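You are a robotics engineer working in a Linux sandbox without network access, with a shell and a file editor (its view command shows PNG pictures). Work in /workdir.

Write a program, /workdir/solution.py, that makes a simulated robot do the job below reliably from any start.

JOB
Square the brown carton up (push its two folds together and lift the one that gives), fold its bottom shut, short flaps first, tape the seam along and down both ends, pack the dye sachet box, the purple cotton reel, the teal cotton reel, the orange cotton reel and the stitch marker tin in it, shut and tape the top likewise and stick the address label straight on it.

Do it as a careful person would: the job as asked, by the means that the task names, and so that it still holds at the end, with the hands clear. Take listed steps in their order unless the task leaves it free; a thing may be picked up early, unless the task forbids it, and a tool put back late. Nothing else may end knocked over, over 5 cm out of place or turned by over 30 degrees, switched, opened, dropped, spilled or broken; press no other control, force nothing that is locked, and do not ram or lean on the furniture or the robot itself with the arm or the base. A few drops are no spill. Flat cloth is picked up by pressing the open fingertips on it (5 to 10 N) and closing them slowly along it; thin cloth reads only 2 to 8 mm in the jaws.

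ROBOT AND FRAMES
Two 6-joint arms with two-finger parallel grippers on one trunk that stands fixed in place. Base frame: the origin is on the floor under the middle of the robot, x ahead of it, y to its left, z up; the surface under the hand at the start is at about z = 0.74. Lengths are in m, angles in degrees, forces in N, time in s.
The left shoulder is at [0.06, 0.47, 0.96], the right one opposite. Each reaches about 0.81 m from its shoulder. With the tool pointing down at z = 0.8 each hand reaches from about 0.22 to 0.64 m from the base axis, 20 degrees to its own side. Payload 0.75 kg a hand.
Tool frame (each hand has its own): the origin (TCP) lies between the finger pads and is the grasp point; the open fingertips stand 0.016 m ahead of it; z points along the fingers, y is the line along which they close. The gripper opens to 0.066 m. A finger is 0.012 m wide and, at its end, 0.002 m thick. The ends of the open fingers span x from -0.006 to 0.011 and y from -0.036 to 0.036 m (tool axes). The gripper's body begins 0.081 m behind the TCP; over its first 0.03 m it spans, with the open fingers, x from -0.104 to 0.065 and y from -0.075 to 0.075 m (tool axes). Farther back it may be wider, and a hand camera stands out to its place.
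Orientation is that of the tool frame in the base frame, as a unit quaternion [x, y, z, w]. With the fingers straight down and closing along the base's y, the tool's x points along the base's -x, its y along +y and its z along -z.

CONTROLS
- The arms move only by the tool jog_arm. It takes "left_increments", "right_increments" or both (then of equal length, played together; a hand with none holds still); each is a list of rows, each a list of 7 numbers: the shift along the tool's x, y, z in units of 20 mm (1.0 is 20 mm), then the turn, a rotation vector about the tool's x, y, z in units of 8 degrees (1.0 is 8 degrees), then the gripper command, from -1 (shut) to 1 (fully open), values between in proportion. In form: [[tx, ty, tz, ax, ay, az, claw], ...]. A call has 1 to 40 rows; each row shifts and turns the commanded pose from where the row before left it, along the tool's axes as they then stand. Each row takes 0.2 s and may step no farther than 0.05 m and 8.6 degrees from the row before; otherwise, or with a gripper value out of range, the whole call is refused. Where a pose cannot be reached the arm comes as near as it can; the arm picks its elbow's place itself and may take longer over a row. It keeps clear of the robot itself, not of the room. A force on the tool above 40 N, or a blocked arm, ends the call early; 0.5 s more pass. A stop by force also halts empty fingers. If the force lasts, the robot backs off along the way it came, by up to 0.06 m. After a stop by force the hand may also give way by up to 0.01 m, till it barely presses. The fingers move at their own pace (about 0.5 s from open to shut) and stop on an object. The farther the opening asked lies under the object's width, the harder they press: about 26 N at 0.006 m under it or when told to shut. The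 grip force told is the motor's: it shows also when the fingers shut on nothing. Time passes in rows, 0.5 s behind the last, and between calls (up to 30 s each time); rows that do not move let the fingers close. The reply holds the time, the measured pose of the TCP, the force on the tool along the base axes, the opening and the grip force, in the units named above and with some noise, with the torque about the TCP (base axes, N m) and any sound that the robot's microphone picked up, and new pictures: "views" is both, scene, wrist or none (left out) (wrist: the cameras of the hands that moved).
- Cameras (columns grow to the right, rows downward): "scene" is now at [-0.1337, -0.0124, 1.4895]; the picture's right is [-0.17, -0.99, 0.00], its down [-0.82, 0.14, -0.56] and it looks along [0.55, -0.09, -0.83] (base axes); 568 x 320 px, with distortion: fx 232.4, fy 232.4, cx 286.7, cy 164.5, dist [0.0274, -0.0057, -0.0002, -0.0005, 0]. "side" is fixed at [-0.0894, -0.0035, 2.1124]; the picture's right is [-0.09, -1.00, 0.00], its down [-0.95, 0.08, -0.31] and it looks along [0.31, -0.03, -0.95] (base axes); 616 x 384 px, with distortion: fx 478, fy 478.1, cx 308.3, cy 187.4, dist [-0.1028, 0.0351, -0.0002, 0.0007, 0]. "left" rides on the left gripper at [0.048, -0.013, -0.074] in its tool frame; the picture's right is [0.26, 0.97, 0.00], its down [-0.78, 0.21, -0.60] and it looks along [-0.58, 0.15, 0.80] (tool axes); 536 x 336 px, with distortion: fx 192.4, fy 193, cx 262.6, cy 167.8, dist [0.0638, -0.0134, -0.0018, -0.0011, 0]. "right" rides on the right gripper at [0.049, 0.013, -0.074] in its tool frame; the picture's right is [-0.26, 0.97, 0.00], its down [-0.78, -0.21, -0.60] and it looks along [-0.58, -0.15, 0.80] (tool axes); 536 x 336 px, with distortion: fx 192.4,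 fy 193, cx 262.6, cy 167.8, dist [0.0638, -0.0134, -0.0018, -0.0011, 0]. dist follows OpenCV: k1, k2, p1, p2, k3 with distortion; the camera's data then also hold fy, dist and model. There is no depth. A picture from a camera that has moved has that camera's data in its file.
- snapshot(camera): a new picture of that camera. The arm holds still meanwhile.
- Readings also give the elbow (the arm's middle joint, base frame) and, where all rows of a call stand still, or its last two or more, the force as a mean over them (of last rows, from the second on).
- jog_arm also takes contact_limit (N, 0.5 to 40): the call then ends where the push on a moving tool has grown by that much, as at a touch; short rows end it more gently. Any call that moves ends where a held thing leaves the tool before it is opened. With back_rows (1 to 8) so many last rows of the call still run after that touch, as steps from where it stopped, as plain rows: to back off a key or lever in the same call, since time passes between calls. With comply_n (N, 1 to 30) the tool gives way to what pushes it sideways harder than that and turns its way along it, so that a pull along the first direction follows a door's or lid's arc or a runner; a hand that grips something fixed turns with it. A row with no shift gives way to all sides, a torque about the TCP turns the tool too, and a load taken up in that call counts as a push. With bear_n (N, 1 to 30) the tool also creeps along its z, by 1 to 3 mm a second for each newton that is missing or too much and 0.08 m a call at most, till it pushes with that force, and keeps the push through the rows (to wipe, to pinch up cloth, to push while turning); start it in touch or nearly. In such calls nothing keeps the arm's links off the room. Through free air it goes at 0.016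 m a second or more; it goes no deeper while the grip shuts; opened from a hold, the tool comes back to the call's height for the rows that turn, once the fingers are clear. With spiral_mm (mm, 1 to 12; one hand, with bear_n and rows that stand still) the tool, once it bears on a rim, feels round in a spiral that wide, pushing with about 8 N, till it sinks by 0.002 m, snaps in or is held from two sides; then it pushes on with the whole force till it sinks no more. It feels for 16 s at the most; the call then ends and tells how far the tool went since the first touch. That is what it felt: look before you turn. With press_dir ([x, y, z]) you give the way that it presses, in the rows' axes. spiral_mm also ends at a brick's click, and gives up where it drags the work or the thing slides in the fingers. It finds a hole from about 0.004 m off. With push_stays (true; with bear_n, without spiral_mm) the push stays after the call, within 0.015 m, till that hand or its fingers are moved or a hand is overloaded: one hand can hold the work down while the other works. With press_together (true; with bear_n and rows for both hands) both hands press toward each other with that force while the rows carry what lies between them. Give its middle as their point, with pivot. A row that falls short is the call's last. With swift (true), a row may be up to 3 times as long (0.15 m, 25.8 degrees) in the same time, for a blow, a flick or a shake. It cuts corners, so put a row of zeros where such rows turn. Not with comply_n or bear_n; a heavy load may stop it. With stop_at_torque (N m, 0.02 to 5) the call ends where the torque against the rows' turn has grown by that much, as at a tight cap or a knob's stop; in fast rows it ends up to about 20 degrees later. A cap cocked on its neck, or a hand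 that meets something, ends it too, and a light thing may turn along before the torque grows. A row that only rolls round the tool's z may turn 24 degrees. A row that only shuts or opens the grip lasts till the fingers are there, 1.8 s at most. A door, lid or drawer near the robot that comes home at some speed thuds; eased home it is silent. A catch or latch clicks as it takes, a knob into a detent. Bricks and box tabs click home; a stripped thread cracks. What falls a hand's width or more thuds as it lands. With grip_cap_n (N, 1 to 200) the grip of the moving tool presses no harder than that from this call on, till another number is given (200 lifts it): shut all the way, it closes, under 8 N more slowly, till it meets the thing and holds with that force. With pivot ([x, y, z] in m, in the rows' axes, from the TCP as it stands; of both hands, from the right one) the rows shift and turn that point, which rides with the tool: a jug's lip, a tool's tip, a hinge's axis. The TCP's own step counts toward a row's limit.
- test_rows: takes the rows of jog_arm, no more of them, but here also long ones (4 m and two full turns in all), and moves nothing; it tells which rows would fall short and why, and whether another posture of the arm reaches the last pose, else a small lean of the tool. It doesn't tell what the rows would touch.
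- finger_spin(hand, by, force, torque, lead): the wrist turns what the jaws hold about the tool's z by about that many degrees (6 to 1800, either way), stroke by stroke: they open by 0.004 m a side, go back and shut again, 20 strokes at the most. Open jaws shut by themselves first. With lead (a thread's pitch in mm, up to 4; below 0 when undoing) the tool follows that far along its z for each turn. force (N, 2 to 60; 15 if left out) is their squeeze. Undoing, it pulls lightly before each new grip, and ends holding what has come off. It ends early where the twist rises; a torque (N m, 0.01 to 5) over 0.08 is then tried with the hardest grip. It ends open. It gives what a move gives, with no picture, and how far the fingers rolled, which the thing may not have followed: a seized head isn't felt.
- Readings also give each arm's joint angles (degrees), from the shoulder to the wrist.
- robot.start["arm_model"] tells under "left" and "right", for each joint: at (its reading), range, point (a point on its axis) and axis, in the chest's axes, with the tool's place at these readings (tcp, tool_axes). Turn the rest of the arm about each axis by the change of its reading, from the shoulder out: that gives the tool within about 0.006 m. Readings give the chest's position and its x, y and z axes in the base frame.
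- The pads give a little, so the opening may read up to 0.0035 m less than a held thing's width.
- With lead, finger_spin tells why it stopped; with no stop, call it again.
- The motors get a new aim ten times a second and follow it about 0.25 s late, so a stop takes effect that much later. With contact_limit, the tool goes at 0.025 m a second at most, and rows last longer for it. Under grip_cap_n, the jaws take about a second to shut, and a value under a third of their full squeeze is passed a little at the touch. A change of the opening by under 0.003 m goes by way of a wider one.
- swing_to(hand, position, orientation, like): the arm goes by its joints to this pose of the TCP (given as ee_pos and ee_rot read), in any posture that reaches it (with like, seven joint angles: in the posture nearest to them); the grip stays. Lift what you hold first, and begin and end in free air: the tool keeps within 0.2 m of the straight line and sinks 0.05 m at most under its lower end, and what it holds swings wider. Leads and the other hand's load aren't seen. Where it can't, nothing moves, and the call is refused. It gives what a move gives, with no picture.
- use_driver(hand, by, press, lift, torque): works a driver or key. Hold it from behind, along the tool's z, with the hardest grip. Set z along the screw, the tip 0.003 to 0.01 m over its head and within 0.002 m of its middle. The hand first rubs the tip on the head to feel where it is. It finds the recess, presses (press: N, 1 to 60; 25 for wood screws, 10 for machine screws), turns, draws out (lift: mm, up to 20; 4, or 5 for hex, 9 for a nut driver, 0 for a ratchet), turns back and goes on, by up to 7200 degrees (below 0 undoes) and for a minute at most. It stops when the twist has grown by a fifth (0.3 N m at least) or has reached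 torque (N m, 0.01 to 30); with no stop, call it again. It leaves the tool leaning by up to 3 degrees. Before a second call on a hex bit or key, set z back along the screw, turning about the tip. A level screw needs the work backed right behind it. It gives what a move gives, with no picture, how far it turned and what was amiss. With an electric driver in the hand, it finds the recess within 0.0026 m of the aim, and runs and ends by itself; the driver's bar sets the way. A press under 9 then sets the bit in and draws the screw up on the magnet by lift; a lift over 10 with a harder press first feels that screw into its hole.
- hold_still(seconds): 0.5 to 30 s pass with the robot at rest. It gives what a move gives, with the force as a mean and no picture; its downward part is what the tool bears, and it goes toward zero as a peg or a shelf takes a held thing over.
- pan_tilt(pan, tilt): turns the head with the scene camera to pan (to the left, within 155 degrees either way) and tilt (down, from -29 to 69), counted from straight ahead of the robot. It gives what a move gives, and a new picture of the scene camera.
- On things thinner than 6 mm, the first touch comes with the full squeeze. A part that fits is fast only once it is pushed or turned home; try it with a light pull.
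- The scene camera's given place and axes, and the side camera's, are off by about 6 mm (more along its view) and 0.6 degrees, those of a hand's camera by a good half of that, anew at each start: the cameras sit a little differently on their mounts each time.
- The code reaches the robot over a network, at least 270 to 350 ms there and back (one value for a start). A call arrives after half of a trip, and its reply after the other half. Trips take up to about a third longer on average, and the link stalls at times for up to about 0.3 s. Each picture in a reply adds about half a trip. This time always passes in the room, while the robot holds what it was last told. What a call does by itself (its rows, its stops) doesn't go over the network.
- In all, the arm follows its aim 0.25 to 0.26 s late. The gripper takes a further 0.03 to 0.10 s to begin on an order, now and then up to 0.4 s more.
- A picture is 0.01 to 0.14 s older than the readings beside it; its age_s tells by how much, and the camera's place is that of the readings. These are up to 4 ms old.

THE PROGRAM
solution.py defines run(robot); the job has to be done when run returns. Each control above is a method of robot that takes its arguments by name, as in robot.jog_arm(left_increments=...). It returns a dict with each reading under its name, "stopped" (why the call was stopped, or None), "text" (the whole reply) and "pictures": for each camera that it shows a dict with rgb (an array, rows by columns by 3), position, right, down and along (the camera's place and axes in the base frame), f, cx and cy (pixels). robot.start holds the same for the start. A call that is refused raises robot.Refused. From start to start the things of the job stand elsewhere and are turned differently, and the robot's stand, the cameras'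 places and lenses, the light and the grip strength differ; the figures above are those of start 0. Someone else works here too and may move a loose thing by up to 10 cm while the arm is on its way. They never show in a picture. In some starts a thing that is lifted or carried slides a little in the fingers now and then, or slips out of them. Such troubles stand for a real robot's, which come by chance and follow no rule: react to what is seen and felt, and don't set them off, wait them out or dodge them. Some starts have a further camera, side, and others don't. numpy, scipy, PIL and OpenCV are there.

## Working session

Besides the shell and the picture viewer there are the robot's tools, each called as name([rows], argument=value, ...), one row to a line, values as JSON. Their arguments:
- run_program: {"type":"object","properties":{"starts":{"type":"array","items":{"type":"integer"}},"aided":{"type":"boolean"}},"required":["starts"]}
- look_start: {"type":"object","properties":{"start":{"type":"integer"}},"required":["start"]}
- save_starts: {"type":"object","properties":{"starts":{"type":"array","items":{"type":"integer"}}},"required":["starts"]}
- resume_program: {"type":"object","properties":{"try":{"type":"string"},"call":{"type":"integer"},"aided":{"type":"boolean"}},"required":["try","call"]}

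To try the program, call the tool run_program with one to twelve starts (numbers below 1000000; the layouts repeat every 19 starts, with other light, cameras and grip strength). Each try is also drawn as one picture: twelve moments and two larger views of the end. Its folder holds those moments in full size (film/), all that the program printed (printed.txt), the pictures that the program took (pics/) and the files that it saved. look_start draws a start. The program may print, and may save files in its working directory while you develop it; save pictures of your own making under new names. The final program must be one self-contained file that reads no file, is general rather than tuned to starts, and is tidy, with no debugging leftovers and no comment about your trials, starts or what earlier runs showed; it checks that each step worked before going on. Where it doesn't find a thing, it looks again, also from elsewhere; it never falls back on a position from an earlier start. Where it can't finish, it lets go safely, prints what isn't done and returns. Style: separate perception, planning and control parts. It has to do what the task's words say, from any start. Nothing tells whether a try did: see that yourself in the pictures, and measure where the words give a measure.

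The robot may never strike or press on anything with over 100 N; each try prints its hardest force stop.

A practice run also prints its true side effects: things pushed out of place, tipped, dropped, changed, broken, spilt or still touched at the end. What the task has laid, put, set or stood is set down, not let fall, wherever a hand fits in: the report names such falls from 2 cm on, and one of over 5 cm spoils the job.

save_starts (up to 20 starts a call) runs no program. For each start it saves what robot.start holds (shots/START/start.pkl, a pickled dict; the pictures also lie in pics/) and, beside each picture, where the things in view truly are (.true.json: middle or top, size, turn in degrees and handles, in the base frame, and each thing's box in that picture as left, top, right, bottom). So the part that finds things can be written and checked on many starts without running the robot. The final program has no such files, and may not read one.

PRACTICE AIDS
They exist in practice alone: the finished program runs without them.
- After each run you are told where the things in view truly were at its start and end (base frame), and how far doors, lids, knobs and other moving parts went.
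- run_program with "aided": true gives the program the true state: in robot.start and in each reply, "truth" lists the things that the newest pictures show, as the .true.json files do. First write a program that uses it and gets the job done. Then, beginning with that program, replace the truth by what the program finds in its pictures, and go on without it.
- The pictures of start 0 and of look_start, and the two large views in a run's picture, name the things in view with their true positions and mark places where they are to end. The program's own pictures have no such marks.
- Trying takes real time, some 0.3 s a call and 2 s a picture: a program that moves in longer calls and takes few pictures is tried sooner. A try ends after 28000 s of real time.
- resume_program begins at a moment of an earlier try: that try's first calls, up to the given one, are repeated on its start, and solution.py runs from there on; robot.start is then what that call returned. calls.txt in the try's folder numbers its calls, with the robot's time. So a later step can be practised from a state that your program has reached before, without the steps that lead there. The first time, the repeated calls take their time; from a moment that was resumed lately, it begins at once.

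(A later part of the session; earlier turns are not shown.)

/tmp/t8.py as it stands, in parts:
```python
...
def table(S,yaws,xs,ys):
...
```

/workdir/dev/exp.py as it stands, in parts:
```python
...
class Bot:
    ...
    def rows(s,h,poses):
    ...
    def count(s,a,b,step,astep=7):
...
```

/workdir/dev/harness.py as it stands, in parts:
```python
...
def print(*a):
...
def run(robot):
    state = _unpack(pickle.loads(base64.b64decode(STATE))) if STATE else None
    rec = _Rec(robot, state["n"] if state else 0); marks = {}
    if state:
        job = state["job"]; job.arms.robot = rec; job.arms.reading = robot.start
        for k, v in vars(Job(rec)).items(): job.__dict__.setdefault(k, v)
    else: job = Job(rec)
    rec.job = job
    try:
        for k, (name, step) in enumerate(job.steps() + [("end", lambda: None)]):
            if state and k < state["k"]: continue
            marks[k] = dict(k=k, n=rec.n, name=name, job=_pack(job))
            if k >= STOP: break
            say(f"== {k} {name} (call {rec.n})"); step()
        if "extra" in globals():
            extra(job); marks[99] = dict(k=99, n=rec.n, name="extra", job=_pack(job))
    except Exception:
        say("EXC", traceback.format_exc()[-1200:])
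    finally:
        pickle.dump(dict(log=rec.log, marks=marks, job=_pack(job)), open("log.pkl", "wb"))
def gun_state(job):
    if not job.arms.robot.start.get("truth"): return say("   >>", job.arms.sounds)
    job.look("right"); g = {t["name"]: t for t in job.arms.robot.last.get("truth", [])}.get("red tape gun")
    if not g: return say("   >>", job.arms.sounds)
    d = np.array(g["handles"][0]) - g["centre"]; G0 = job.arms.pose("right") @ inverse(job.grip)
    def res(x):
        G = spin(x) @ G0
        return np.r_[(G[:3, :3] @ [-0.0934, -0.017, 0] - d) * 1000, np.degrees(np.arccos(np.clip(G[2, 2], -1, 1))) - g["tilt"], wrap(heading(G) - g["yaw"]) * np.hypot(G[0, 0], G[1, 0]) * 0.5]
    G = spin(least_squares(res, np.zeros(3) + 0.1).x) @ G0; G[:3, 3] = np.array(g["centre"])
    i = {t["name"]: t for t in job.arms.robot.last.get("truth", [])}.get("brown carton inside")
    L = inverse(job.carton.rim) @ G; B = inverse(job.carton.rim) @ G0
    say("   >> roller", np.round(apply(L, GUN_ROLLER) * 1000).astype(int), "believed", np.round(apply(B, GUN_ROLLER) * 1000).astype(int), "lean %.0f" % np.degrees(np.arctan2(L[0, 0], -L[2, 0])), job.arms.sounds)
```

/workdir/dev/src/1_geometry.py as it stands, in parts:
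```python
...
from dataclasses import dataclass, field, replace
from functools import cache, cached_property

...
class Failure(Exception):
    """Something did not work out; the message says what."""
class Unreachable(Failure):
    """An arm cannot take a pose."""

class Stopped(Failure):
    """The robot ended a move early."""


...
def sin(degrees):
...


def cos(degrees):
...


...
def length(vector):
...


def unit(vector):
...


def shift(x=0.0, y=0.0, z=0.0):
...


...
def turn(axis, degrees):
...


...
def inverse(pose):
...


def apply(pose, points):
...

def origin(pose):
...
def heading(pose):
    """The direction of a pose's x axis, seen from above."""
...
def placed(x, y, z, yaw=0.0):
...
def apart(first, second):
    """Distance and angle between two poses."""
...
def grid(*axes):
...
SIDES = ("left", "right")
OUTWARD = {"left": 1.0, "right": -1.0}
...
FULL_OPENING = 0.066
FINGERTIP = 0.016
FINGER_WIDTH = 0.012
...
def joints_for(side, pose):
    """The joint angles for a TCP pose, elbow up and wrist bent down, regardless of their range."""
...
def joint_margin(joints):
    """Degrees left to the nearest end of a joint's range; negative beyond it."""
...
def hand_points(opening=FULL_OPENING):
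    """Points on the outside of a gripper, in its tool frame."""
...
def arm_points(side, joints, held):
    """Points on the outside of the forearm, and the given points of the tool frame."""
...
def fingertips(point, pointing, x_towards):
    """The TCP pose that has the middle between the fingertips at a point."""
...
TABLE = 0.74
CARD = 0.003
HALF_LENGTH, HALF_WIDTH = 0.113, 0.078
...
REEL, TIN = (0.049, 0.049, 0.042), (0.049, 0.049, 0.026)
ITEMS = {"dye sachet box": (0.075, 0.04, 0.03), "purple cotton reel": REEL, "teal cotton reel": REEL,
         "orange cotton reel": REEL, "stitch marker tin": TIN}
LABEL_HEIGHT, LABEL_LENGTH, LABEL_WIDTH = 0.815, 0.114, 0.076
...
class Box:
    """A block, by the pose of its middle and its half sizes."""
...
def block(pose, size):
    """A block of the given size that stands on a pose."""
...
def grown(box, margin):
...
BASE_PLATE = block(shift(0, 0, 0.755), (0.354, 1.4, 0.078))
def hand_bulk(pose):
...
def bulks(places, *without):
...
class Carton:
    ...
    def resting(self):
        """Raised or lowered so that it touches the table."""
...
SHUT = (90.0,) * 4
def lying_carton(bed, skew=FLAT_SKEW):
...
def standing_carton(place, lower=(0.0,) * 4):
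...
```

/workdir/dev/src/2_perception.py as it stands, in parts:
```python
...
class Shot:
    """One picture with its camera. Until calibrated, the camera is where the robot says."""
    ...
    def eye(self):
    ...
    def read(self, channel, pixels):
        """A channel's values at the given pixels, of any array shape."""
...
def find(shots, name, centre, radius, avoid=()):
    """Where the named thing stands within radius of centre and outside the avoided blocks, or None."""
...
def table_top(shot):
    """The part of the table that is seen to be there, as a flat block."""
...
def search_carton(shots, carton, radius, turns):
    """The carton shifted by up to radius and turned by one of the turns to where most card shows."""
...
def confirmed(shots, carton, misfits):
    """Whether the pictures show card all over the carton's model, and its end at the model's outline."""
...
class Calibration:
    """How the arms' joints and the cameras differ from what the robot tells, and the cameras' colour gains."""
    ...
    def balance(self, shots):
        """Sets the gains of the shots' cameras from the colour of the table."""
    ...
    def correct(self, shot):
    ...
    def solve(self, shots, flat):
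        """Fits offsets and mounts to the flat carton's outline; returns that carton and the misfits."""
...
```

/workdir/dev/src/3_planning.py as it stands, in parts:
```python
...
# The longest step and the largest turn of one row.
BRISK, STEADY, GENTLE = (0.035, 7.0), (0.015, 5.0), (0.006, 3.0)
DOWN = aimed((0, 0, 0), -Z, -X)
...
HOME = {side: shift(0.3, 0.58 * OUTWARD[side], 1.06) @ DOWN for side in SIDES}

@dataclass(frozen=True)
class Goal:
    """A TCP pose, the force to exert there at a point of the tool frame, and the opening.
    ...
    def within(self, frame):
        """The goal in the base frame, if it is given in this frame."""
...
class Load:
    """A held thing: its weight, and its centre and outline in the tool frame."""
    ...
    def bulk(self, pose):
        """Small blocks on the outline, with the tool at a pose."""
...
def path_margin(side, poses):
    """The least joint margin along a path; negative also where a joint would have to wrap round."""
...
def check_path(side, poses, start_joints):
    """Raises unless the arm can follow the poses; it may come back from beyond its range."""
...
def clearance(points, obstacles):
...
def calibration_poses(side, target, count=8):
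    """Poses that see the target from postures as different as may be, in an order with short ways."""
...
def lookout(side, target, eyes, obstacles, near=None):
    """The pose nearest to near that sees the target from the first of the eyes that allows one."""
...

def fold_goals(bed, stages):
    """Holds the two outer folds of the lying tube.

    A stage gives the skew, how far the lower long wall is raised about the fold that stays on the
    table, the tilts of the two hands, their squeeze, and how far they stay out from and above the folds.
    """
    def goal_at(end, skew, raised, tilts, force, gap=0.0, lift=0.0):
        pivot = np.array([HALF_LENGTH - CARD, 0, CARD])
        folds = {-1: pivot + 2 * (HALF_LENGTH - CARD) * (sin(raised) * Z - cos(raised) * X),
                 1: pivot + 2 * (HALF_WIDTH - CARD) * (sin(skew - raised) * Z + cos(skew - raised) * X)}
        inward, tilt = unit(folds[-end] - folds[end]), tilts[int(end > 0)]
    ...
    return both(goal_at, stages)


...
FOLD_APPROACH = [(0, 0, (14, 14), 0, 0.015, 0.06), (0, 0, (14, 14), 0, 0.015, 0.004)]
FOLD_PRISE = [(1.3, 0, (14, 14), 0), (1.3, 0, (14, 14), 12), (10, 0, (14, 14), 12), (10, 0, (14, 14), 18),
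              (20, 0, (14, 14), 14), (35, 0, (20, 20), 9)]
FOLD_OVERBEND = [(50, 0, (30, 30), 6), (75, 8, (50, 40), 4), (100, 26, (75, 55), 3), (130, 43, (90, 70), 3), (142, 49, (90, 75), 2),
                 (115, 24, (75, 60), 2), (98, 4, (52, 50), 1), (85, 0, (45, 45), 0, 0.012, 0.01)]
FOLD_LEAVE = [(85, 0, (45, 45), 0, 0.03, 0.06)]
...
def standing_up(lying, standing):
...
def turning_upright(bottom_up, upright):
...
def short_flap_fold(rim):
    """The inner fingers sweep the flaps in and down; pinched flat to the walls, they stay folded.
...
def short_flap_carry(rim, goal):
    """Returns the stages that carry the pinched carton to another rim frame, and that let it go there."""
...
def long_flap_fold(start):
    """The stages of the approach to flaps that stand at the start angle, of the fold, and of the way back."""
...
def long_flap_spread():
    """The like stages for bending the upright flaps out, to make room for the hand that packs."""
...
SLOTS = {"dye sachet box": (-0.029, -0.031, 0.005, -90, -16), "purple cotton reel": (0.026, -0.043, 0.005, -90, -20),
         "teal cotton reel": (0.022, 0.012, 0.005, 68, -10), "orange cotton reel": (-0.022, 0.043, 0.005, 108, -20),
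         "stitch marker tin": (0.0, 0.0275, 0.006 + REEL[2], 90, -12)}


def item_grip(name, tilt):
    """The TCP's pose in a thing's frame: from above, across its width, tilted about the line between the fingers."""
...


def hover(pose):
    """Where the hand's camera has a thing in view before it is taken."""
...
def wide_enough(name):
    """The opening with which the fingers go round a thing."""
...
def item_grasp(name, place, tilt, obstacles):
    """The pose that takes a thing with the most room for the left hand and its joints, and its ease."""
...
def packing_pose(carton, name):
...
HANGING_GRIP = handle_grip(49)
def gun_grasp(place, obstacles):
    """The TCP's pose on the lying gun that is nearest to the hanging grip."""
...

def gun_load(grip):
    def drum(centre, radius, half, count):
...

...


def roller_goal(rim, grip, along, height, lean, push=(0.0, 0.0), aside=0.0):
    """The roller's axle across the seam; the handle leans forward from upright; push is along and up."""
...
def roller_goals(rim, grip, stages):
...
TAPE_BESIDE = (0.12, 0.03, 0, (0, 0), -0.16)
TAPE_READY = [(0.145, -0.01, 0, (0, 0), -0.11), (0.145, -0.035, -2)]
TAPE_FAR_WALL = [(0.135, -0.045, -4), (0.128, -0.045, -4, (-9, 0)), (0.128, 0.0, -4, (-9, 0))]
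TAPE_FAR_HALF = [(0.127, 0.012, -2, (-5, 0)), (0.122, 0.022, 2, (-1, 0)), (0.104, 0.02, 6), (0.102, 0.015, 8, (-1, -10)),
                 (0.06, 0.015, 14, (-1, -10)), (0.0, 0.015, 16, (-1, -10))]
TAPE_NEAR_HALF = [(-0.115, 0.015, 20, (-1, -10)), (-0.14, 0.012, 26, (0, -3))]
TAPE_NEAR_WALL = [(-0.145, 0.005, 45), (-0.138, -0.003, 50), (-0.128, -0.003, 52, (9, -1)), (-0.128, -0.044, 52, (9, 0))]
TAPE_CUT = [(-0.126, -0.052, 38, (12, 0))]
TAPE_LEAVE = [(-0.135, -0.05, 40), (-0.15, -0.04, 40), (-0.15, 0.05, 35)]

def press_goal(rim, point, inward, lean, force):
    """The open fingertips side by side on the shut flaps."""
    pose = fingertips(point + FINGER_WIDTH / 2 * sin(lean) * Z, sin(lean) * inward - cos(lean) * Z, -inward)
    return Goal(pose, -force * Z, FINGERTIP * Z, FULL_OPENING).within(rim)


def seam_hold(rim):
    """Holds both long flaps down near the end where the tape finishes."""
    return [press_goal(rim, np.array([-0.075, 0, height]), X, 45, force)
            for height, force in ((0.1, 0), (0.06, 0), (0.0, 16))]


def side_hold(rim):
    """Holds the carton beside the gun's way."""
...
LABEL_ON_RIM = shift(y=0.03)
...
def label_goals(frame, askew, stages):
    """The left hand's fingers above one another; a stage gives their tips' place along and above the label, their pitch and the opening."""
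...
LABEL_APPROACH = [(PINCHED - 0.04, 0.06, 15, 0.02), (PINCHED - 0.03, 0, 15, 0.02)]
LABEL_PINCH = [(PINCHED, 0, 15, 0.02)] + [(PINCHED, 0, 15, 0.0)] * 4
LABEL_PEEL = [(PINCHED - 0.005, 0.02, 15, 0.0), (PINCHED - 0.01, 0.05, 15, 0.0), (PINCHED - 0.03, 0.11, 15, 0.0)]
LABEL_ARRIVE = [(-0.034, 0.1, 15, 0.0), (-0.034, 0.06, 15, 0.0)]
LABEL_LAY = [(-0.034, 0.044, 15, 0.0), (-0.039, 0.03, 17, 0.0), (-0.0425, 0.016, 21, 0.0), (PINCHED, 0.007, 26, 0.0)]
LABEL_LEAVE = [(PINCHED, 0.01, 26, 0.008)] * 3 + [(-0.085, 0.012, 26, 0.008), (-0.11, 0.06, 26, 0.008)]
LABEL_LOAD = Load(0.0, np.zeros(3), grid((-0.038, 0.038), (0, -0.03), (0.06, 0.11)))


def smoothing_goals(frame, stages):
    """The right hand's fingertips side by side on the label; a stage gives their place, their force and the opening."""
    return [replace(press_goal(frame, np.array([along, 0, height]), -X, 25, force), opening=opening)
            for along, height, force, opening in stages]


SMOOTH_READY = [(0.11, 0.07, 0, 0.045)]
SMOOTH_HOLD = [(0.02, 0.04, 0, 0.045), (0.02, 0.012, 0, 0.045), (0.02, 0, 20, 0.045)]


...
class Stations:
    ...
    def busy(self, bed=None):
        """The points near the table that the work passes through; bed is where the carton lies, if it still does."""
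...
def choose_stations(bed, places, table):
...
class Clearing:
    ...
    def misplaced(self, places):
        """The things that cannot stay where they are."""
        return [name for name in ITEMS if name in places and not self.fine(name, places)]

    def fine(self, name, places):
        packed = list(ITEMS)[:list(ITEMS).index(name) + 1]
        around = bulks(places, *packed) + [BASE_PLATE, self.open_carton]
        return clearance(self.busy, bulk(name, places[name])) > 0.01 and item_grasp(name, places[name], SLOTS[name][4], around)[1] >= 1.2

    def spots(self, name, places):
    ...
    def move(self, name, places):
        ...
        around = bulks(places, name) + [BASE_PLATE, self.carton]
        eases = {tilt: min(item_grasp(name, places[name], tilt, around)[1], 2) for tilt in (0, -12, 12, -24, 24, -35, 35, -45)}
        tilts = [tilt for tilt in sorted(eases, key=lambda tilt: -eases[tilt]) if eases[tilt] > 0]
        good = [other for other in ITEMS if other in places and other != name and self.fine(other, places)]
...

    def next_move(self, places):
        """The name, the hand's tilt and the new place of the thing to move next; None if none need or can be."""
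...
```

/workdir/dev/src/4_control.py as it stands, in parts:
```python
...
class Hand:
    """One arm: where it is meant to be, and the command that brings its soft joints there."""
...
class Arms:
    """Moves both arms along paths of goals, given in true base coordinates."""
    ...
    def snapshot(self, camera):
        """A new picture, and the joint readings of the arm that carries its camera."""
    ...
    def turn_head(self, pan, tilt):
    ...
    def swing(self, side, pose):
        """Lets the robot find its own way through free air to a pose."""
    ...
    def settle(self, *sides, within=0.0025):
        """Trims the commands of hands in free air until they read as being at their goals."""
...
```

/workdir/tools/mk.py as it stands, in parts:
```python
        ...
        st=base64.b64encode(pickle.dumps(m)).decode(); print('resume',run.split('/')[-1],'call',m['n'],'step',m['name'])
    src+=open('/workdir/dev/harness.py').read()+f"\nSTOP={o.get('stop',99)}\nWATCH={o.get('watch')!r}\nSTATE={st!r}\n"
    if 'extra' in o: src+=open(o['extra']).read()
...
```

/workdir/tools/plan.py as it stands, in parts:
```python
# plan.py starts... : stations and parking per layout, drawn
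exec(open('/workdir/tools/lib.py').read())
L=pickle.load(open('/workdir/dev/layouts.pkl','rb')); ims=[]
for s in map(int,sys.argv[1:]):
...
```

```bash
cd /workdir; cp -r dev/src dev/src_old1; python3 - <<'E'
import re
p='dev/src/3_planning.py'; s=open(p).read()
s=s.replace('''def fold_goals(bed, stages):''','''def press_goal(frame, point, inward, lean, force):
    """The open fingertips side by side on something level."""
    pose = fingertips(point + FINGER_WIDTH / 2 * sin(lean) * Z, sin(lean) * inward - cos(lean) * Z, -inward)
    return Goal(pose, -force * Z, FINGERTIP * Z, FULL_OPENING).within(frame)


def sliding_goals(start, goal):
    """The right hand's approach to the middle of the flat carton, its drag from one bed to the other, and its way up."""
    def goal_at(bed, height, force, drag=0.0):
        press = press_goal(bed, np.array([HALF_WIDTH, 0, 2 * CARD + height]), -X, 14, force)
        return replace(press, push=press.push + drag * way)

    way = unit(origin(goal @ shift(HALF_WIDTH)) - origin(start @ shift(HALF_WIDTH)))
    return ([goal_at(start, 0.08, 0), goal_at(start, 0.015, 0)],
            [goal_at(start, 0, 10), goal_at(start, 0, 10, 5), goal_at(goal, 0, 10, 5), goal_at(goal, 0, 10), goal_at(goal, 0.012, 0)],
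            [goal_at(goal, 0.08, 0)])


def fold_goals(bed, stages):''')
s=s.replace('''def press_goal(rim, point, inward, lean, force):
    """The open fingertips side by side on the shut flaps."""
    pose = fingertips(point + FINGER_WIDTH / 2 * sin(lean) * Z, sin(lean) * inward - cos(lean) * Z, -inward)
    return Goal(pose, -force * Z, FINGERTIP * Z, FULL_OPENING).within(rim)


''','')
s=s.replace('''def seam_hold(rim):
    """Holds both long flaps down near the end where the tape finishes."""
    return [press_goal(rim, np.array([-0.075, 0, height]), X, 45, force)
            for height, force in ((0.1, 0), (0.06, 0), (0.0, 16))]''','''def seam_hold(rim, along=-0.075):
    """Holds both long flaps down near the end where the tape finishes."""
    return [press_goal(rim, np.array([along, 0, height]), X, 45, force)
            for height, force in ((0.1, 0), (0.06, 0), (0.0, 16))]''')
s=s.replace('''LABEL_LOAD = Load(0.0, np.zeros(3), grid((-0.038, 0.038), (0, -0.03), (0.06, 0.11)))
''','''LABEL_LOAD = Load(0.0, np.zeros(3), grid((-0.038, 0.038), (0, -0.03), (0.06, 0.11)))


def label_askew(frame, obstacles):
    """The turn of the fingers, nearest to straight, with which the left hand has room to take the label."""
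    def ease(askew):
        goals = label_goals(frame, askew, LABEL_APPROACH + LABEL_PINCH + LABEL_PEEL)
        points = np.vstack([arm_points("left", joints_for("left", goal.pose), hand_points(goal.opening)) for goal in goals])
        return min(path_margin("left", [goal.pose for goal in goals]) / 3, clearance(points, obstacles) / 0.01, 1)
    return max(sorted(range(-35, 36, 5), key=abs), key=ease)
''')
s=s.replace('''    return [replace(press_goal(frame, np.array([along, 0, height]), -X, 25, force), opening=opening)
            for along, height, force, opening in stages]


SMOOTH_READY = [(0.11, 0.07, 0, 0.045)]
SMOOTH_HOLD = [(0.02, 0.04, 0, 0.045), (0.02, 0.012, 0, 0.045), (0.02, 0, 20, 0.045)]
''','''    return [replace(press_goal(frame, np.array([along, 0, height]), -X, 30, force), opening=0.045) for along, height, force in stages]


SMOOTH_READY = [(0.11, 0.07, 0)]
SMOOTH_HOLD = [(0.02, 0.04, 0), (0.02, 0.012, 0), (0.02, 0, 18)]
SMOOTH_RUB = [(0.02, 0, 6), (-0.052, 0, 6), (0.058, 0, 6), (0.058, 0.015, 0)]
''')
s=s.replace('''"""The right hand's fingertips side by side on the label; a stage gives their place, their force and the opening."""''','''"""The right hand's fingertips side by side on the label; a stage gives their place along and above it, and their force."""''')
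s=s.replace('''TAPE_NEAR_WALL = [(-0.145, 0.005, 45), (-0.138, -0.003, 50), (-0.128, -0.003, 52, (9, -1)), (-0.128, -0.044, 52, (9, 0))]''',
'''TAPE_NEAR_WALL = [(-0.145, 0.005, 47), (-0.138, 0.0, 54), (-0.128, 0.0, 57, (9, -1)), (-0.128, -0.04, 57, (9, 0))]''')
s=s.replace('''TAPE_CUT = [(-0.126, -0.052, 38, (12, 0))]''','''TAPE_CUT = [(-0.126, -0.048, 38, (12, 0))]''')
s=s.replace('''def gun_load(grip):''','''def gun_view(place, grasp):
    """Where the hand's camera has the gun in view before it is taken."""
    return shift(*0.04 * place[:3, 0] + 0.15 * Z) @ grasp


def gun_load(grip):''')
s=s.replace('''def item_grip(name, tilt):''','''ITEM_LOAD = Load(0.3, np.zeros(3), grid((-0.04, 0.04), (-0.025, 0.025), (0.04,)))


def item_grip(name, tilt):''').replace('''0.006 + REEL[2], 90, -12)}


ITEM_LOAD''','''0.006 + REEL[2], 90, -12)}
ITEM_LOAD''')
s=s.replace('''        return [name for name in ITEMS if name in places and not self.fine(name, places)]

    def fine(self, name, places):
        packed = list(ITEMS)[:list(ITEMS).index(name) + 1]
        around = bulks(places, *packed) + [BASE_PLATE, self.open_carton]
        return clearance(self.busy, bulk(name, places[name])) > 0.01 and item_grasp(name, places[name], SLOTS[name][4], around)[1] >= 1.2
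''','''        return [name for name in ITEMS if name in places and not self.fine(name, places, 0.8)]

    def fine(self, name, places, ease=1.3):
        packed = list(ITEMS)[:list(ITEMS).index(name) + 1]
        around = bulks(places, *packed) + [BASE_PLATE, self.open_carton]
        return clearance(self.busy, bulk(name, places[name])) > 0.008 and item_grasp(name, places[name], SLOTS[name][4], around)[1] >= ease
''')
s=s.replace('''        eases = {tilt: min(item_grasp(name, places[name], tilt, around)[1], 2) for tilt in (0, -12, 12, -24, 24, -35, 35, -45)}
''','''        eases = {}
        for tilt in TILTS:
            eases[tilt] = min(item_grasp(name, places[name], tilt, around)[1], 2)
            if list(eases.values()).count(2) == 3:
                break
''')
s=s.replace('''@dataclass(frozen=True)
class Clearing:''','''TILTS = (0, -12, 12, -24, 24, -35, 35, -45, -6, 6, -18, 18, -30, 30, -40, 21, -21)


@dataclass(frozen=True)
class Clearing:''')
open(p,'w').write(s)
E
cat > dev/src/5_job.py <<'E'


# ======================================================================================
# The job
# ======================================================================================

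HEAD = (-10.0, 52.0)
UNSEEN = [block(shift(0.4, 0, TABLE), (1.0, 2.0, 0.14))]
LOW_THINGS = block(shift(0.4, 0, TABLE), (1.0, 2.0, 0.05))
HANDLE_WIDTH = 0.023


@dataclass(frozen=True)
class Hold:
    """What a hand holds, where it stood, the pose that took it, and how far it was lifted."""
    name: str
    place: np.ndarray
    grasp: np.ndarray
    lift: float


class Job:
    """The steps of the job, and what is known of the table."""

    def __init__(self, robot):
        self.arms = Arms(robot)
        self.calibration = Calibration()
        self.table = self.carton = self.stations = None
        self.places = {}
        self.holds = {}
        self.gun_grip = HANGING_GRIP

    def steps(self):
        """What each step does, and the step."""
        return [("look round", self.survey), ("clear the work place", self.make_room), ("draw the carton into reach", self.slide),
                ("square the carton", self.square), ("stand it on its top", self.stand_up),
                ("fold the bottom's short flaps", lambda: self.fold_short_flaps(self.stations.bottom)),
                ("fold the bottom's long flaps", self.fold_long_flaps), ("tape the bottom", self.tape),
                ("turn the carton upright", self.turn_upright), ("open the top wide", self.spread_long_flaps),
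                *((f"pack the {name}", partial(self.pack, name)) for name in ITEMS),
                ("fold the top's short flaps", lambda: self.fold_short_flaps(self.stations.top)),
                ("fold the top's long flaps", self.fold_long_flaps), ("tape the top", self.tape),
                ("stick the label on", self.label), ("take the hands clear", self.let_go)]

    # ---- Getting about

    def obstacles(self, *without):
        return bulks(self.places, *without) + [BASE_PLATE] + ([] if "carton" in without else [self.carton.bulk()])

    def travel(self, **poses):
        self.arms.travel(self.obstacles() + [LOW_THINGS], **poses)

    def approach(self, paths):
        """Takes the hands to the beginning of their paths and along them."""
        self.travel(**{side: path[0].pose for side, path in paths.items()})
        self.arms.grip(rows=2, **{side: path[0].opening for side, path in paths.items()})
        self.arms.move(STEADY, **paths)
        self.arms.settle(*paths)

    def let_go(self):
        """Puts back what the hands hold and takes them out of the way."""
        for side in list(self.holds):
            self.put_back(side)
        self.travel(**HOME)

    # ---- Looking

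    def look(self, camera):
        return self.calibration.correct(Shot(camera, *self.arms.snapshot(camera)))

    def survey(self):
        """Calibrates arms and cameras on the flat carton, finds the things and chooses where to work."""
        arms = self.arms
        for side in SIDES:
            arms.swing(side, HOME[side])
        arms.grip(rows=1, left=FULL_OPENING, right=FULL_OPENING)
        arms.turn_head(*HEAD)
        shots = [self.look("scene")]
        self.calibration.balance(shots)
        flat = search_carton([self.calibration.correct(shots[0])], lying_carton(placed(0.35, -0.1, TABLE, -90)), 0.25, range(-40, 41, 4))
        middle, views = origin(flat.pose), {}
        for side in SIDES:
            beside = np.array([0.38, middle[1] + 0.37 * OUTWARD[side], TABLE])
            poses = calibration_poses(side, middle + 0.04 * OUTWARD[side] * Y)
            for pose in poses + [lookout(side, beside, [beside + (-0.1, 0, 0.32)], UNSEEN)]:
                arms.travel(UNSEEN, **{side: pose})
                shots.append(self.look(side))
            views[side] = [shots[0], shots[-1]]
            arms.travel(UNSEEN, **{side: HOME[side]})
        self.calibration.balance(shots)
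        self.carton, misfits = self.calibration.solve(shots, flat)
        confirmed(shots, self.carton, misfits)  #DEV
        for side in SIDES:
            arms.hands[side].offsets = self.calibration.offsets[side]
        self.table = table_top(shots[0])
        y = origin(self.carton.bed())[1]
        names = ("leaflet", "address label", "tape gun", *sorted(ITEMS, key=lambda name: "reel" not in name))
        for name in names:
            centre, radius = {"leaflet": ((0.55, y - 0.07), 0.15), "tape gun": ((0.42, y - 0.42), 0.2)}.get(name, ((0.38, y + 0.32), 0.3))
            self.notice(name, views["right" if name == "tape gun" else "left"], centre, radius)
        for name in names:
            if name not in self.places:
                self.seek(name)
        self.stations = choose_stations(self.carton.bed(), self.places, self.table)
        say("   stations", *((origin(p)[:2], round(heading(p))) for p in (self.carton.bed(), *vars(self.stations).values())))  #DEV

    def notice(self, name, shots, centre, radius):
        """Notes the place of a thing if the pictures show it."""
        place = find(shots, name, centre, radius, [grown(box, 0.012) for box in self.obstacles(name)])
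        say("   ", name, None if place is None else (origin(place)[:2], round(heading(place))))  #DEV
        if place is not None:
            self.places[name] = place
        return place is not None

    def seek(self, name):
        """Looks for a thing all over the table."""
        self.places.pop(name, None)
        for side in sorted(SIDES, key=lambda side: (side == "right") != (name in ("tape gun", "leaflet"))):
            for x, y in ((0.42, 0.25), (0.3, 0.1), (0.5, 0.08), (0.3, 0.38), (0.52, 0.38)):
                target = np.array([x, y * OUTWARD[side] - 0.1 * (side == "right"), TABLE])
                eyes = [target + (-back, 0, up) for up in (0.26, 0.32) for back in (0.04, 0.1)]
                self.travel(**{side: lookout(side, target, eyes, self.obstacles(), self.arms.goal(side).pose)})
                if self.notice(name, [self.look(side)], target, 0.2):
                    return
            self.travel(**{side: HOME[side]})
        raise Failure(f"the {name} is nowhere to be seen")

    def sight(self, name, side):
        """Looks at a thing from near by, and returns the small motion from its expected place to the true one."""
        expected = self.places[name]
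        if not self.notice(name, [self.look(side)], origin(expected), 0.12):
            self.seek(name)
            raise Moved(f"the {name} was not where it had been")
        place = self.places[name] @ turn(Z, 180 * (apart(self.places[name], expected)[1] > 90))
        distance, angle = apart(place, expected)
        if distance > 0.01 or angle > 10:
            raise Moved(f"the {name} was not where it had been")
        return place @ inverse(expected)

    def observe_carton(self, flaps=10.0):
        """Looks at the carton with all three cameras and updates its model."""
        middle = origin(self.carton.pose)
        self.arms.grip(rows=1, left=FULL_OPENING, right=FULL_OPENING)
        for back in (0.06, -0.02):
            eyes = {side: [(middle[0] - back, middle[1] + out * OUTWARD[side], middle[2] + up)
                           for out, up in ((0.2, 0.22), (0.26, 0.24), (0.34, 0.26))] for side in SIDES}
            self.travel(**{side: lookout(side, middle, eyes[side], self.obstacles(), self.arms.goal(side).pose) for side in SIDES})
            carton = locate_carton([self.look(camera) for camera in SIDES + ("scene",)], self.carton, flaps)
            if carton is not None:
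                say("   carton", origin(carton.pose), round(heading(carton.pose), 1), round(carton.skew, 1), np.round(carton.upper))  #DEV
                self.carton = carton
                return
        raise Failure("the carton is not to be seen as it should be")

    # ---- Loose things

    def take(self, side, name, grasp, width, load, lift):
        """Closes a hand that is at its grasp, and lifts the thing."""
        arms = self.arms
        arms.grip(**{side: 0.0})
        if abs(arms.opening(side) - width + 0.0017) > 0.005:
            arms.grip(**{side: FULL_OPENING})
            arms.move(STEADY, **{side: hover(grasp)})
            raise Moved(f"the fingers did not close on the {name}")
        self.holds[side] = Hold(name, self.places.pop(name), grasp, lift)
        arms.hands[side].load = load
        arms.move(CAREFUL, **{side: shift(z=lift) @ grasp})

    def set_down(self, side, pose, lift, opening):
        """Lowers what a hand holds from lift above a pose, and opens the hand."""
        arms = self.arms
        self.travel(**{side: shift(z=lift) @ pose})
        arms.move(CAREFUL, **{side: shift(z=0.012) @ pose})
        arms.hands[side].load = None
        arms.move(GENTLE, **{side: pose})
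        arms.grip(**{side: opening})
        return self.holds.pop(side)

    def put_back(self, side):
        hold = self.holds[side]
        self.set_down(side, hold.grasp, hold.lift, wide_enough(hold.name) if hold.name in ITEMS else FULL_OPENING)
        self.places[hold.name] = hold.place
        self.arms.move(STEADY, **{side: shift(z=0.03) @ hold.grasp @ shift(z=-0.06)})

    def pick(self, name, tilt):
        arms = self.arms
        grasp, ease = item_grasp(name, self.places[name], tilt, self.obstacles(name))
        say("   pick", name, tilt, round(ease, 1))  #DEV
        if ease < 0:
            raise Unreachable(f"the left hand cannot get at the {name}")
        self.travel(left=hover(grasp))
        grasp = self.sight(name, "left") @ grasp
        arms.move(STEADY, left=Goal(grasp @ shift(z=-0.045), opening=wide_enough(name)))
        arms.settle("left")
        arms.move(GENTLE, left=grasp)
        self.take("left", name, grasp, ITEMS[name][1], ITEM_LOAD, 0.06)

    def make_room(self):
        """Moves the things that are in the way of the work, or that could not be taken for packing."""
        lying = abs(self.carton.pose[2, 2]) < 0.5
        open_carton = replace(standing_carton(self.stations.pack, SHUT), upper=(-37, 0, -37, 0))
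        clearing = Clearing(self.stations.busy(self.carton.bed() if lying else None), self.table, self.carton.bulk(),
                            (self.carton if self.carton.lower == SHUT else open_carton).bulk())
        for _ in range(2 * len(ITEMS)):
            move = clearing.next_move(self.places)
            if move is None:
                return
            name, tilt, spot = move
            self.pick(name, tilt)
            self.holds["left"] = replace(self.holds["left"], place=spot, grasp=item_grasp(name, spot, tilt, self.obstacles())[0])
            self.put_back("left")

    def pack(self, name):
        arms = self.arms
        self.travel(right=HOME["right"])
        self.make_room()
        self.pick(name, SLOTS[name][4])
        pose = packing_pose(self.carton, name)
        lift = TABLE + 0.23 - pose[2, 3]
        self.set_down("left", pose, lift, ITEMS[name][1] + 0.008)
        arms.move(STEADY, left=shift(z=0.09) @ pose)
        self.look("left")  #DEV
        say("   ", [(t["name"][:6], np.round(apply(inverse(self.carton.pose), np.array(t["centre"]) + (-0.003, -0.002, 0)) * 1000 + (0, 0, 52)).astype(int).tolist(), t.get("tilt")) for t in self.arms.robot.last.get("truth", []) if t["name"] in ITEMS and t["name"] not in self.places])  #DEV
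        arms.move(STEADY, left=Goal(shift(z=lift) @ pose, opening=FULL_OPENING))
        if name == list(ITEMS)[-1]:
            self.observe_carton()

    # ---- Erecting and folding

    def fingertip_gap(self):  #DEV
        left, right = (apply(self.arms.pose(side), self.arms.goal(side).contact) for side in SIDES)  #DEV
        wanted = [apply(self.arms.goal(side).pose, self.arms.goal(side).contact) for side in SIDES]  #DEV
        say("   gap", round(length(right - left) - length(wanted[1] - wanted[0]), 4))  #DEV

    def slide(self):
        goal = self.stations.bed
        for _ in range(3):
            self.observe_carton(flaps=0.1)
            bed = self.carton.bed()
            if apart(bed, goal)[0] < 0.008 and apart(bed, goal)[1] < 3:
                return
            approach, drag, leave = sliding_goals(bed, goal)
            self.travel(left=HOME["left"])
            self.approach({"right": approach})
            self.arms.move(GENTLE, right=drag)
            self.arms.move(STEADY, right=leave)
            self.carton = lying_carton(goal)
        self.observe_carton(flaps=0.1)

    def square(self):
        bed = self.carton.bed()
        self.approach(fold_goals(bed, FOLD_APPROACH))
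        self.arms.move(GENTLE, **fold_goals(bed, FOLD_PRISE))
        self.fingertip_gap()  #DEV
        self.arms.move((0.008, 3), **fold_goals(bed, FOLD_OVERBEND))
        self.arms.move(STEADY, **fold_goals(bed, FOLD_LEAVE))
        self.carton = lying_carton(bed, 82)
        self.observe_carton(flaps=0.1)

    def turn_over(self, stages):
        approach, squeeze, carry, release = map(wall_goals, stages)
        self.approach(approach)
        self.arms.move(GENTLE, **squeeze)
        self.fingertip_gap()  #DEV
        self.arms.move(STEADY, **carry)
        self.fingertip_gap()  #DEV
        self.arms.move(GENTLE, **release)

    def stand_up(self):
        standing = replace(standing_carton(self.stations.pack), skew=self.carton.skew)
        self.turn_over(standing_up(self.carton, standing))
        self.carton = standing
        self.observe_carton(flaps=3)

    def turn_upright(self):
        upright = replace(standing_carton(self.stations.pack, SHUT), skew=180 - self.carton.skew)
        self.turn_over(turning_upright(self.carton, upright))
        self.carton = upright
        self.observe_carton(flaps=3)

    def fold_short_flaps(self, place):
        """Folds the short flaps in, and carries the carton by them to where it is taped."""
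        rim = self.carton.rim
        approach, sweep, pinch = map(short_flap_goals, short_flap_fold(rim))
        self.approach(approach)
        self.arms.move(CAREFUL, **sweep)
        self.arms.move(GENTLE, **pinch)
        moved = replace(self.carton, pose=place, upper=(self.carton.upper[0], 98, self.carton.upper[2], 98)).resting()
        carry, release = map(short_flap_goals, short_flap_carry(rim, moved.rim))
        self.arms.move(CAREFUL, **carry)
        self.arms.move(STEADY, **release)
        self.carton = moved
        self.observe_carton(flaps=5)

    def bend_long_flaps(self, goals, stages, rest):
        approach, bend, back = (goals(self.carton.rim, part) for part in stages)
        self.approach(approach)
        self.arms.move(GENTLE, **bend)
        self.arms.move(STEADY, **back)
        self.carton = replace(self.carton, upper=(rest, self.carton.upper[1], rest, self.carton.upper[3]))
        self.observe_carton()

    def fold_long_flaps(self):
        self.bend_long_flaps(long_flap_goals, long_flap_fold(min(self.carton.upper[::2])), 46)

    def spread_long_flaps(self):
        self.bend_long_flaps(spreading_goals, long_flap_spread(), -37)

    # ---- Taping

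    def take_gun(self):
        arms, place = self.arms, self.places["tape gun"]
        grasp = gun_grasp(place, self.obstacles("tape gun"))
        self.travel(right=gun_view(place, grasp))
        grasp = self.sight("tape gun", "right") @ grasp
        arms.move(STEADY, right=[shift(z=0.07) @ grasp, shift(z=0.02) @ grasp])
        arms.move(GENTLE, right=grasp)
        self.gun_grip = HANGING_GRIP
        self.take("right", "tape gun", grasp, HANDLE_WIDTH, gun_load(self.gun_grip), 0.17)

    def roll(self, stages, pace=GENTLE):
        """Draws the gun through the stages and returns what was heard."""
        self.arms.sounds.clear()
        self.arms.move(pace, right=roller_goals(self.carton.rim, self.gun_grip, stages))
        gun_state(self)  #DEV
        return self.arms.sounds

    def tape(self):
        arms, rim = self.arms, self.carton.rim
        self.take_gun()
        self.travel(right=roller_goal(rim, self.gun_grip, *TAPE_BESIDE).pose)
        hold = seam_hold(rim)
        self.travel(left=hold[0].pose)
        arms.move(STEADY, left=hold[1])
        arms.move(GENTLE, left=hold[2])
        self.roll(TAPE_READY, STEADY)
        grip = locate_gun([self.look("left"), self.look("scene")], arms.pose("right"), self.gun_grip)
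        if grip is not None:
            self.gun_grip = grip
        self.roll(TAPE_FAR_WALL)
        self.roll(TAPE_FAR_HALF)
        arms.move(STEADY, left=seam_hold(rim, -0.095)[1])
        self.carton = replace(self.carton, upper=SHUT)
        self.travel(left=side_hold(rim)[0].pose)
        arms.move(STEADY, left=side_hold(rim))
        self.roll(TAPE_NEAR_HALF)
        self.roll(TAPE_NEAR_WALL)
        self.roll(TAPE_CUT)
        self.roll(TAPE_LEAVE, STEADY)
        self.travel(right=roller_goal(rim, self.gun_grip, *TAPE_BESIDE).pose)
        arms.move(STEADY, left=side_hold(rim)[::-1])
        self.put_back("right")
        self.observe_carton(flaps=0.1)

    # ---- The label

    def take_label(self):
        """Returns how far askew the fingers hold the label."""
        arms = self.arms
        middle = origin(self.places["address label"]) + (LABEL_HEIGHT - TABLE) * Z
        eyes = [middle + (-0.08, 0.02, up) for up in (0.17, 0.22)]
        self.travel(left=lookout("left", middle, eyes, self.obstacles(), arms.goal("left").pose))
        self.sight("address label", "left")
        frame = shift(z=LABEL_HEIGHT - TABLE) @ self.places["address label"]
        askew = label_askew(frame, self.obstacles("address label"))
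        say("   askew", askew)  #DEV
        self.approach({"left": label_goals(frame, askew, LABEL_APPROACH)})
        arms.settle("left", within=0.0015)
        arms.move(GENTLE, left=label_goals(frame, askew, LABEL_PINCH + LABEL_PEEL))
        arms.hands["left"].load = LABEL_LOAD
        self.look("left")  #DEV
        return askew

    def label(self):
        arms, rim = self.arms, self.carton.rim
        frame = rim @ LABEL_ON_RIM
        self.travel(right=HOME["right"])
        askew = self.take_label()
        self.approach({"right": smoothing_goals(frame, SMOOTH_READY)})
        self.approach({"left": label_goals(frame, askew, LABEL_ARRIVE)})
        arms.settle("left", within=0.0015)
        self.look("left"), self.look("right")  #DEV
        arms.move(GENTLE, left=label_goals(frame, askew, LABEL_LAY))
        arms.move(CAREFUL, right=smoothing_goals(frame, SMOOTH_HOLD))
        arms.move(GENTLE, left=label_goals(frame, askew, LABEL_LEAVE))
        arms.hands["left"].load = None
        self.look("right")  #DEV
        hold = seam_hold(rim, -0.095)
        self.approach({"left": hold[:2]})
        arms.move(GENTLE, left=hold[2])
        arms.move(GENTLE, right=smoothing_goals(frame, SMOOTH_RUB))
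        arms.move(STEADY, right=smoothing_goals(frame, SMOOTH_READY), left=hold[1])
        self.look("left"), self.look("right")  #DEV


def persist(step, tries=6):
    """Begins a step anew when a thing has turned out to be elsewhere."""
    for _ in range(tries - 1):
        try:
            return step()
        except Moved as news:
            print(f"Beginning anew: {news}.")
    return step()


def run(robot):
    job = Job(robot)
    steps = job.steps()
    for index, (_, step) in enumerate(steps):
        try:
            persist(step)
        except Failure as failure:
            print(f"Stopped: {failure}. Not done: {', '.join(what for what, _ in steps[index:])}.")
            job.let_go()
            return
    print("The carton is packed, taped and labelled.")
E
python3 - <<'E'
p='/workdir/dev/src/1_geometry.py'; s=open(p).read()
s=s.replace("from functools import cache, cached_property","from functools import cache, cached_property, partial")
s=s.replace('''class Stopped(Failure):''','''class Moved(Failure):
    """A thing is not where it was expected."""


class Stopped(Failure):''')
open(p,'w').write(s)
p='/workdir/dev/src/3_planning.py'; s=open(p).read()
s=s.replace("BRISK, STEADY, GENTLE = (0.035, 7.0), (0.015, 5.0), (0.006, 3.0)","BRISK, STEADY, CAREFUL, GENTLE = (0.035, 7.0), (0.015, 5.0), (0.01, 3.0), (0.006, 3.0)")
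open(p,'w').write(s)
p='/workdir/dev/harness.py'; s=open(p).read()
s=s.replace('(call {rec.n})"); step()','(call {rec.n})"); persist(step)').replace("job.grip","job.gun_grip")
open(p,'w').write(s)
E
cat > tools/mock.py <<'E'
# mock.py starts... : the job on a kinematic robot with perfect sight; reports unreachable poses and small clearances
exec(open('/workdir/tools/lib.py').read())
import traceback
L=pickle.load(open('/workdir/dev/layouts.pkl','rb'))
notes=[]
def say(*a):
    if 'lack' in str(a[0]) or 'askew' in str(a[0]) or ('pick' in str(a[0]) and a[3]<1.2): notes.append(f"[{cur[0]}]"+' '.join(str(x).strip()[:6] for x in a))
def gun_state(job): pass
def locate_gun(*a): return None
cur=[0]
class MockArms(Arms):
    def __init__(s):
        s.hands={h:Hand(h) for h in SIDES}; s.sounds=[]; s.rows=0; s.worst={}; s.robot=s; s.last={}
        for h,x in s.hands.items(): x.goal=Goal(HOME[h],opening=FULL_OPENING); x.joints=joints_for(h,HOME[h])
    def pose(s,h): return s.goal(h).pose
    def opening(s,h): return s.width
    def _play(s,rows):
        for h,g in rows.items(): check_path(h,[x.pose for x in g],s.hands[h].joints)
        for i in range(max(map(len,rows.values()))):
            s.rows+=1
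            for h,g in rows.items():
                x=s.hands[h]; x.goal=g[min(i,len(g)-1)]; x.joints=joints_for(h,x.goal.pose)
            for h in rows:
                x=s.hands[h]; H=hand_points(x.goal.opening); P=arm_points(h,x.joints,H if x.load is None or x.load is not None and x.load.weight<1 else np.vstack([H,x.load.points]))
                o='right' if h=='left' else 'left'
                obs={n[:3]:bulk(n,p) for n,p in s.job.places.items() if n!=s.target}; obs['base']=[BASE_PLATE]; obs['hand']=hand_bulk(s.goal(o).pose)[1:]+[Box(s.goal(o).pose@shift(z=-0.13),np.array([0.03,0.06,0.07]))]
                for n,b in obs.items():
                    d=clearance(P,b); k=(cur[0],h[0],n)
                    if d<s.worst.get(k,0.007): s.worst[k]=d
                m=joint_margin(x.joints); k=(cur[0],h[0],'q')
                if m/1000<s.worst.get(k,0.001): s.worst[k]=m/1000
class MockJob(Job):
    def __init__(s,d):
        s.arms=MockArms(); s.arms.job=s; s.arms.target=None; s.table=Box(*d['table']); s.carton=lying_carton(d['bed']); s.places=dict(d['places']); s.holds={}; s.gun_grip=HANGING_GRIP
    def survey(s): s.stations=choose_stations(s.carton.bed(),s.places,s.table)
    def look(s,c): pass
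    def sight(s,name,side): s.arms.target=name; s.arms.width=(ITEMS[name][1] if name in ITEMS else HANDLE_WIDTH)-0.0017; return np.eye(4)
    def put_back(s,side): s.arms.target=s.holds[side].name; Job.put_back(s,side)
def locate_carton(shots,c,f): return replace(c,skew=87) if c.skew==82 else c
for st in map(int,sys.argv[1:]):
    t=time.time(); J=MockJob(L[st]); notes.clear()
    try:
        for k,(n,f) in enumerate(J.steps()): cur[0]=k; J.arms.target=None; f()
    except Failure as e: notes.append(f'FAIL {cur[0]} {e} '+str([f'{x.name}:{x.lineno}' for x in traceback.extract_tb(e.__traceback__) if '5_job' in x.filename]))
    print(st,'rows',J.arms.rows,'%.0fs'%(time.time()-t),'; '.join(notes),'|',' '.join(f'{k[0]}{k[1]}:{k[2]}={1000*v:.0f}' for k,v in J.arms.worst.items()),flush=True)
E
(timeout 570 python3 tools/mock.py 0 1 2 3 4 5 6 7 8 9 > /tmp/m1.txt 2>&1 &) ; timeout 570 python3 tools/mock.py 10 11 12 13 14 15 16 17 18 > /tmp/m2.txt 2>&1; sleep 20; cat /tmp/m1.txt /tmp/m2.txt
```

```text
0 rows 1557 10s [1]pick stitch 21 1.0; FAIL 11 the left arm cannot reach [ 0.27 -0.03  0.97] ['pack:220', 'set_down:172', 'travel:51'] | 1l:add=-1
1 rows 1576 11s FAIL 11 the left arm cannot reach [ 0.28 -0.03  0.97] ['pack:220', 'set_down:172', 'travel:51'] | 
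2 rows 1568 10s FAIL 11 the left arm cannot reach [ 0.27 -0.03  0.97] ['pack:220', 'set_down:172', 'travel:51'] | 
3 rows 1619 10s [1]pick stitch -35 0.3; FAIL 11 the left arm cannot reach [ 0.26 -0.04  0.97] ['pack:220', 'set_down:172', 'travel:51'] | 1l:add=-1
4 rows 1541 9s FAIL 11 the left arm cannot reach [ 0.27 -0.03  0.97] ['pack:220', 'set_down:172', 'travel:51'] | 
5 rows 1645 11s FAIL 11 the left arm cannot reach [ 0.25 -0.05  0.97] ['pack:220', 'set_down:172', 'travel:51'] | 1l:pur=6 1l:ora=7 8r:lea=6
6 rows 1541 10s FAIL 11 the left arm cannot reach [ 0.25 -0.05  0.97] ['pack:220', 'set_down:172', 'travel:51'] | 8r:lea=5
7 rows 1483 10s FAIL 11 the left arm cannot reach [ 0.27 -0.03  0.97] ['pack:220', 'set_down:172', 'travel:51'] | 
8 rows 1479 10s FAIL 11 the left arm cannot reach [ 0.27 -0.03  0.97] ['pack:220', 'set_down:172', 'travel:51'] | 
9 rows 1430 10s FAIL 11 the left arm cannot reach [ 0.27 -0.03  0.97] ['pack:220', 'set_down:172', 'travel:51'] | 
10 rows 1601 10s FAIL 11 the left arm cannot reach [ 0.27 -0.03  0.97] ['pack:220', 'set_down:172', 'travel:51'] | 7r:base=-3
11 rows 1586 10s FAIL 11 the left arm cannot reach [ 0.24 -0.05  0.97] ['pack:220', 'set_down:172', 'travel:51'] | 
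12 rows 1542 10s FAIL 11 the left arm cannot reach [ 0.27 -0.03  0.97] ['pack:220', 'set_down:172', 'travel:51'] | 8l:q=1
13 rows 1628 10s FAIL 11 the left arm cannot reach [ 0.27 -0.03  0.97] ['pack:220', 'set_down:172', 'travel:51'] | 
14 rows 1546 10s FAIL 11 the left arm cannot reach [ 0.27 -0.03  0.97] ['pack:220', 'set_down:172', 'travel:51'] | 
15 rows 1313 9s FAIL 11 the left arm cannot reach [ 0.28 -0.03  0.97] ['pack:220', 'set_down:172', 'travel:51'] | 
16 rows 1619 10s FAIL 11 the left arm cannot reach [ 0.27 -0.03  0.97] ['pack:220', 'set_down:172', 'travel:51'] | 8r:lea=5
17 rows 1485 10s FAIL 11 the left arm cannot reach [ 0.28 -0.03  0.97] ['pack:220', 'set_down:172', 'travel:51'] | 
18 rows 1582 14s FAIL 11 the left arm cannot reach [ 0.28 -0.03  0.97] ['pack:220', 'set_down:172', 'travel:51'] | 8l:q=1
```

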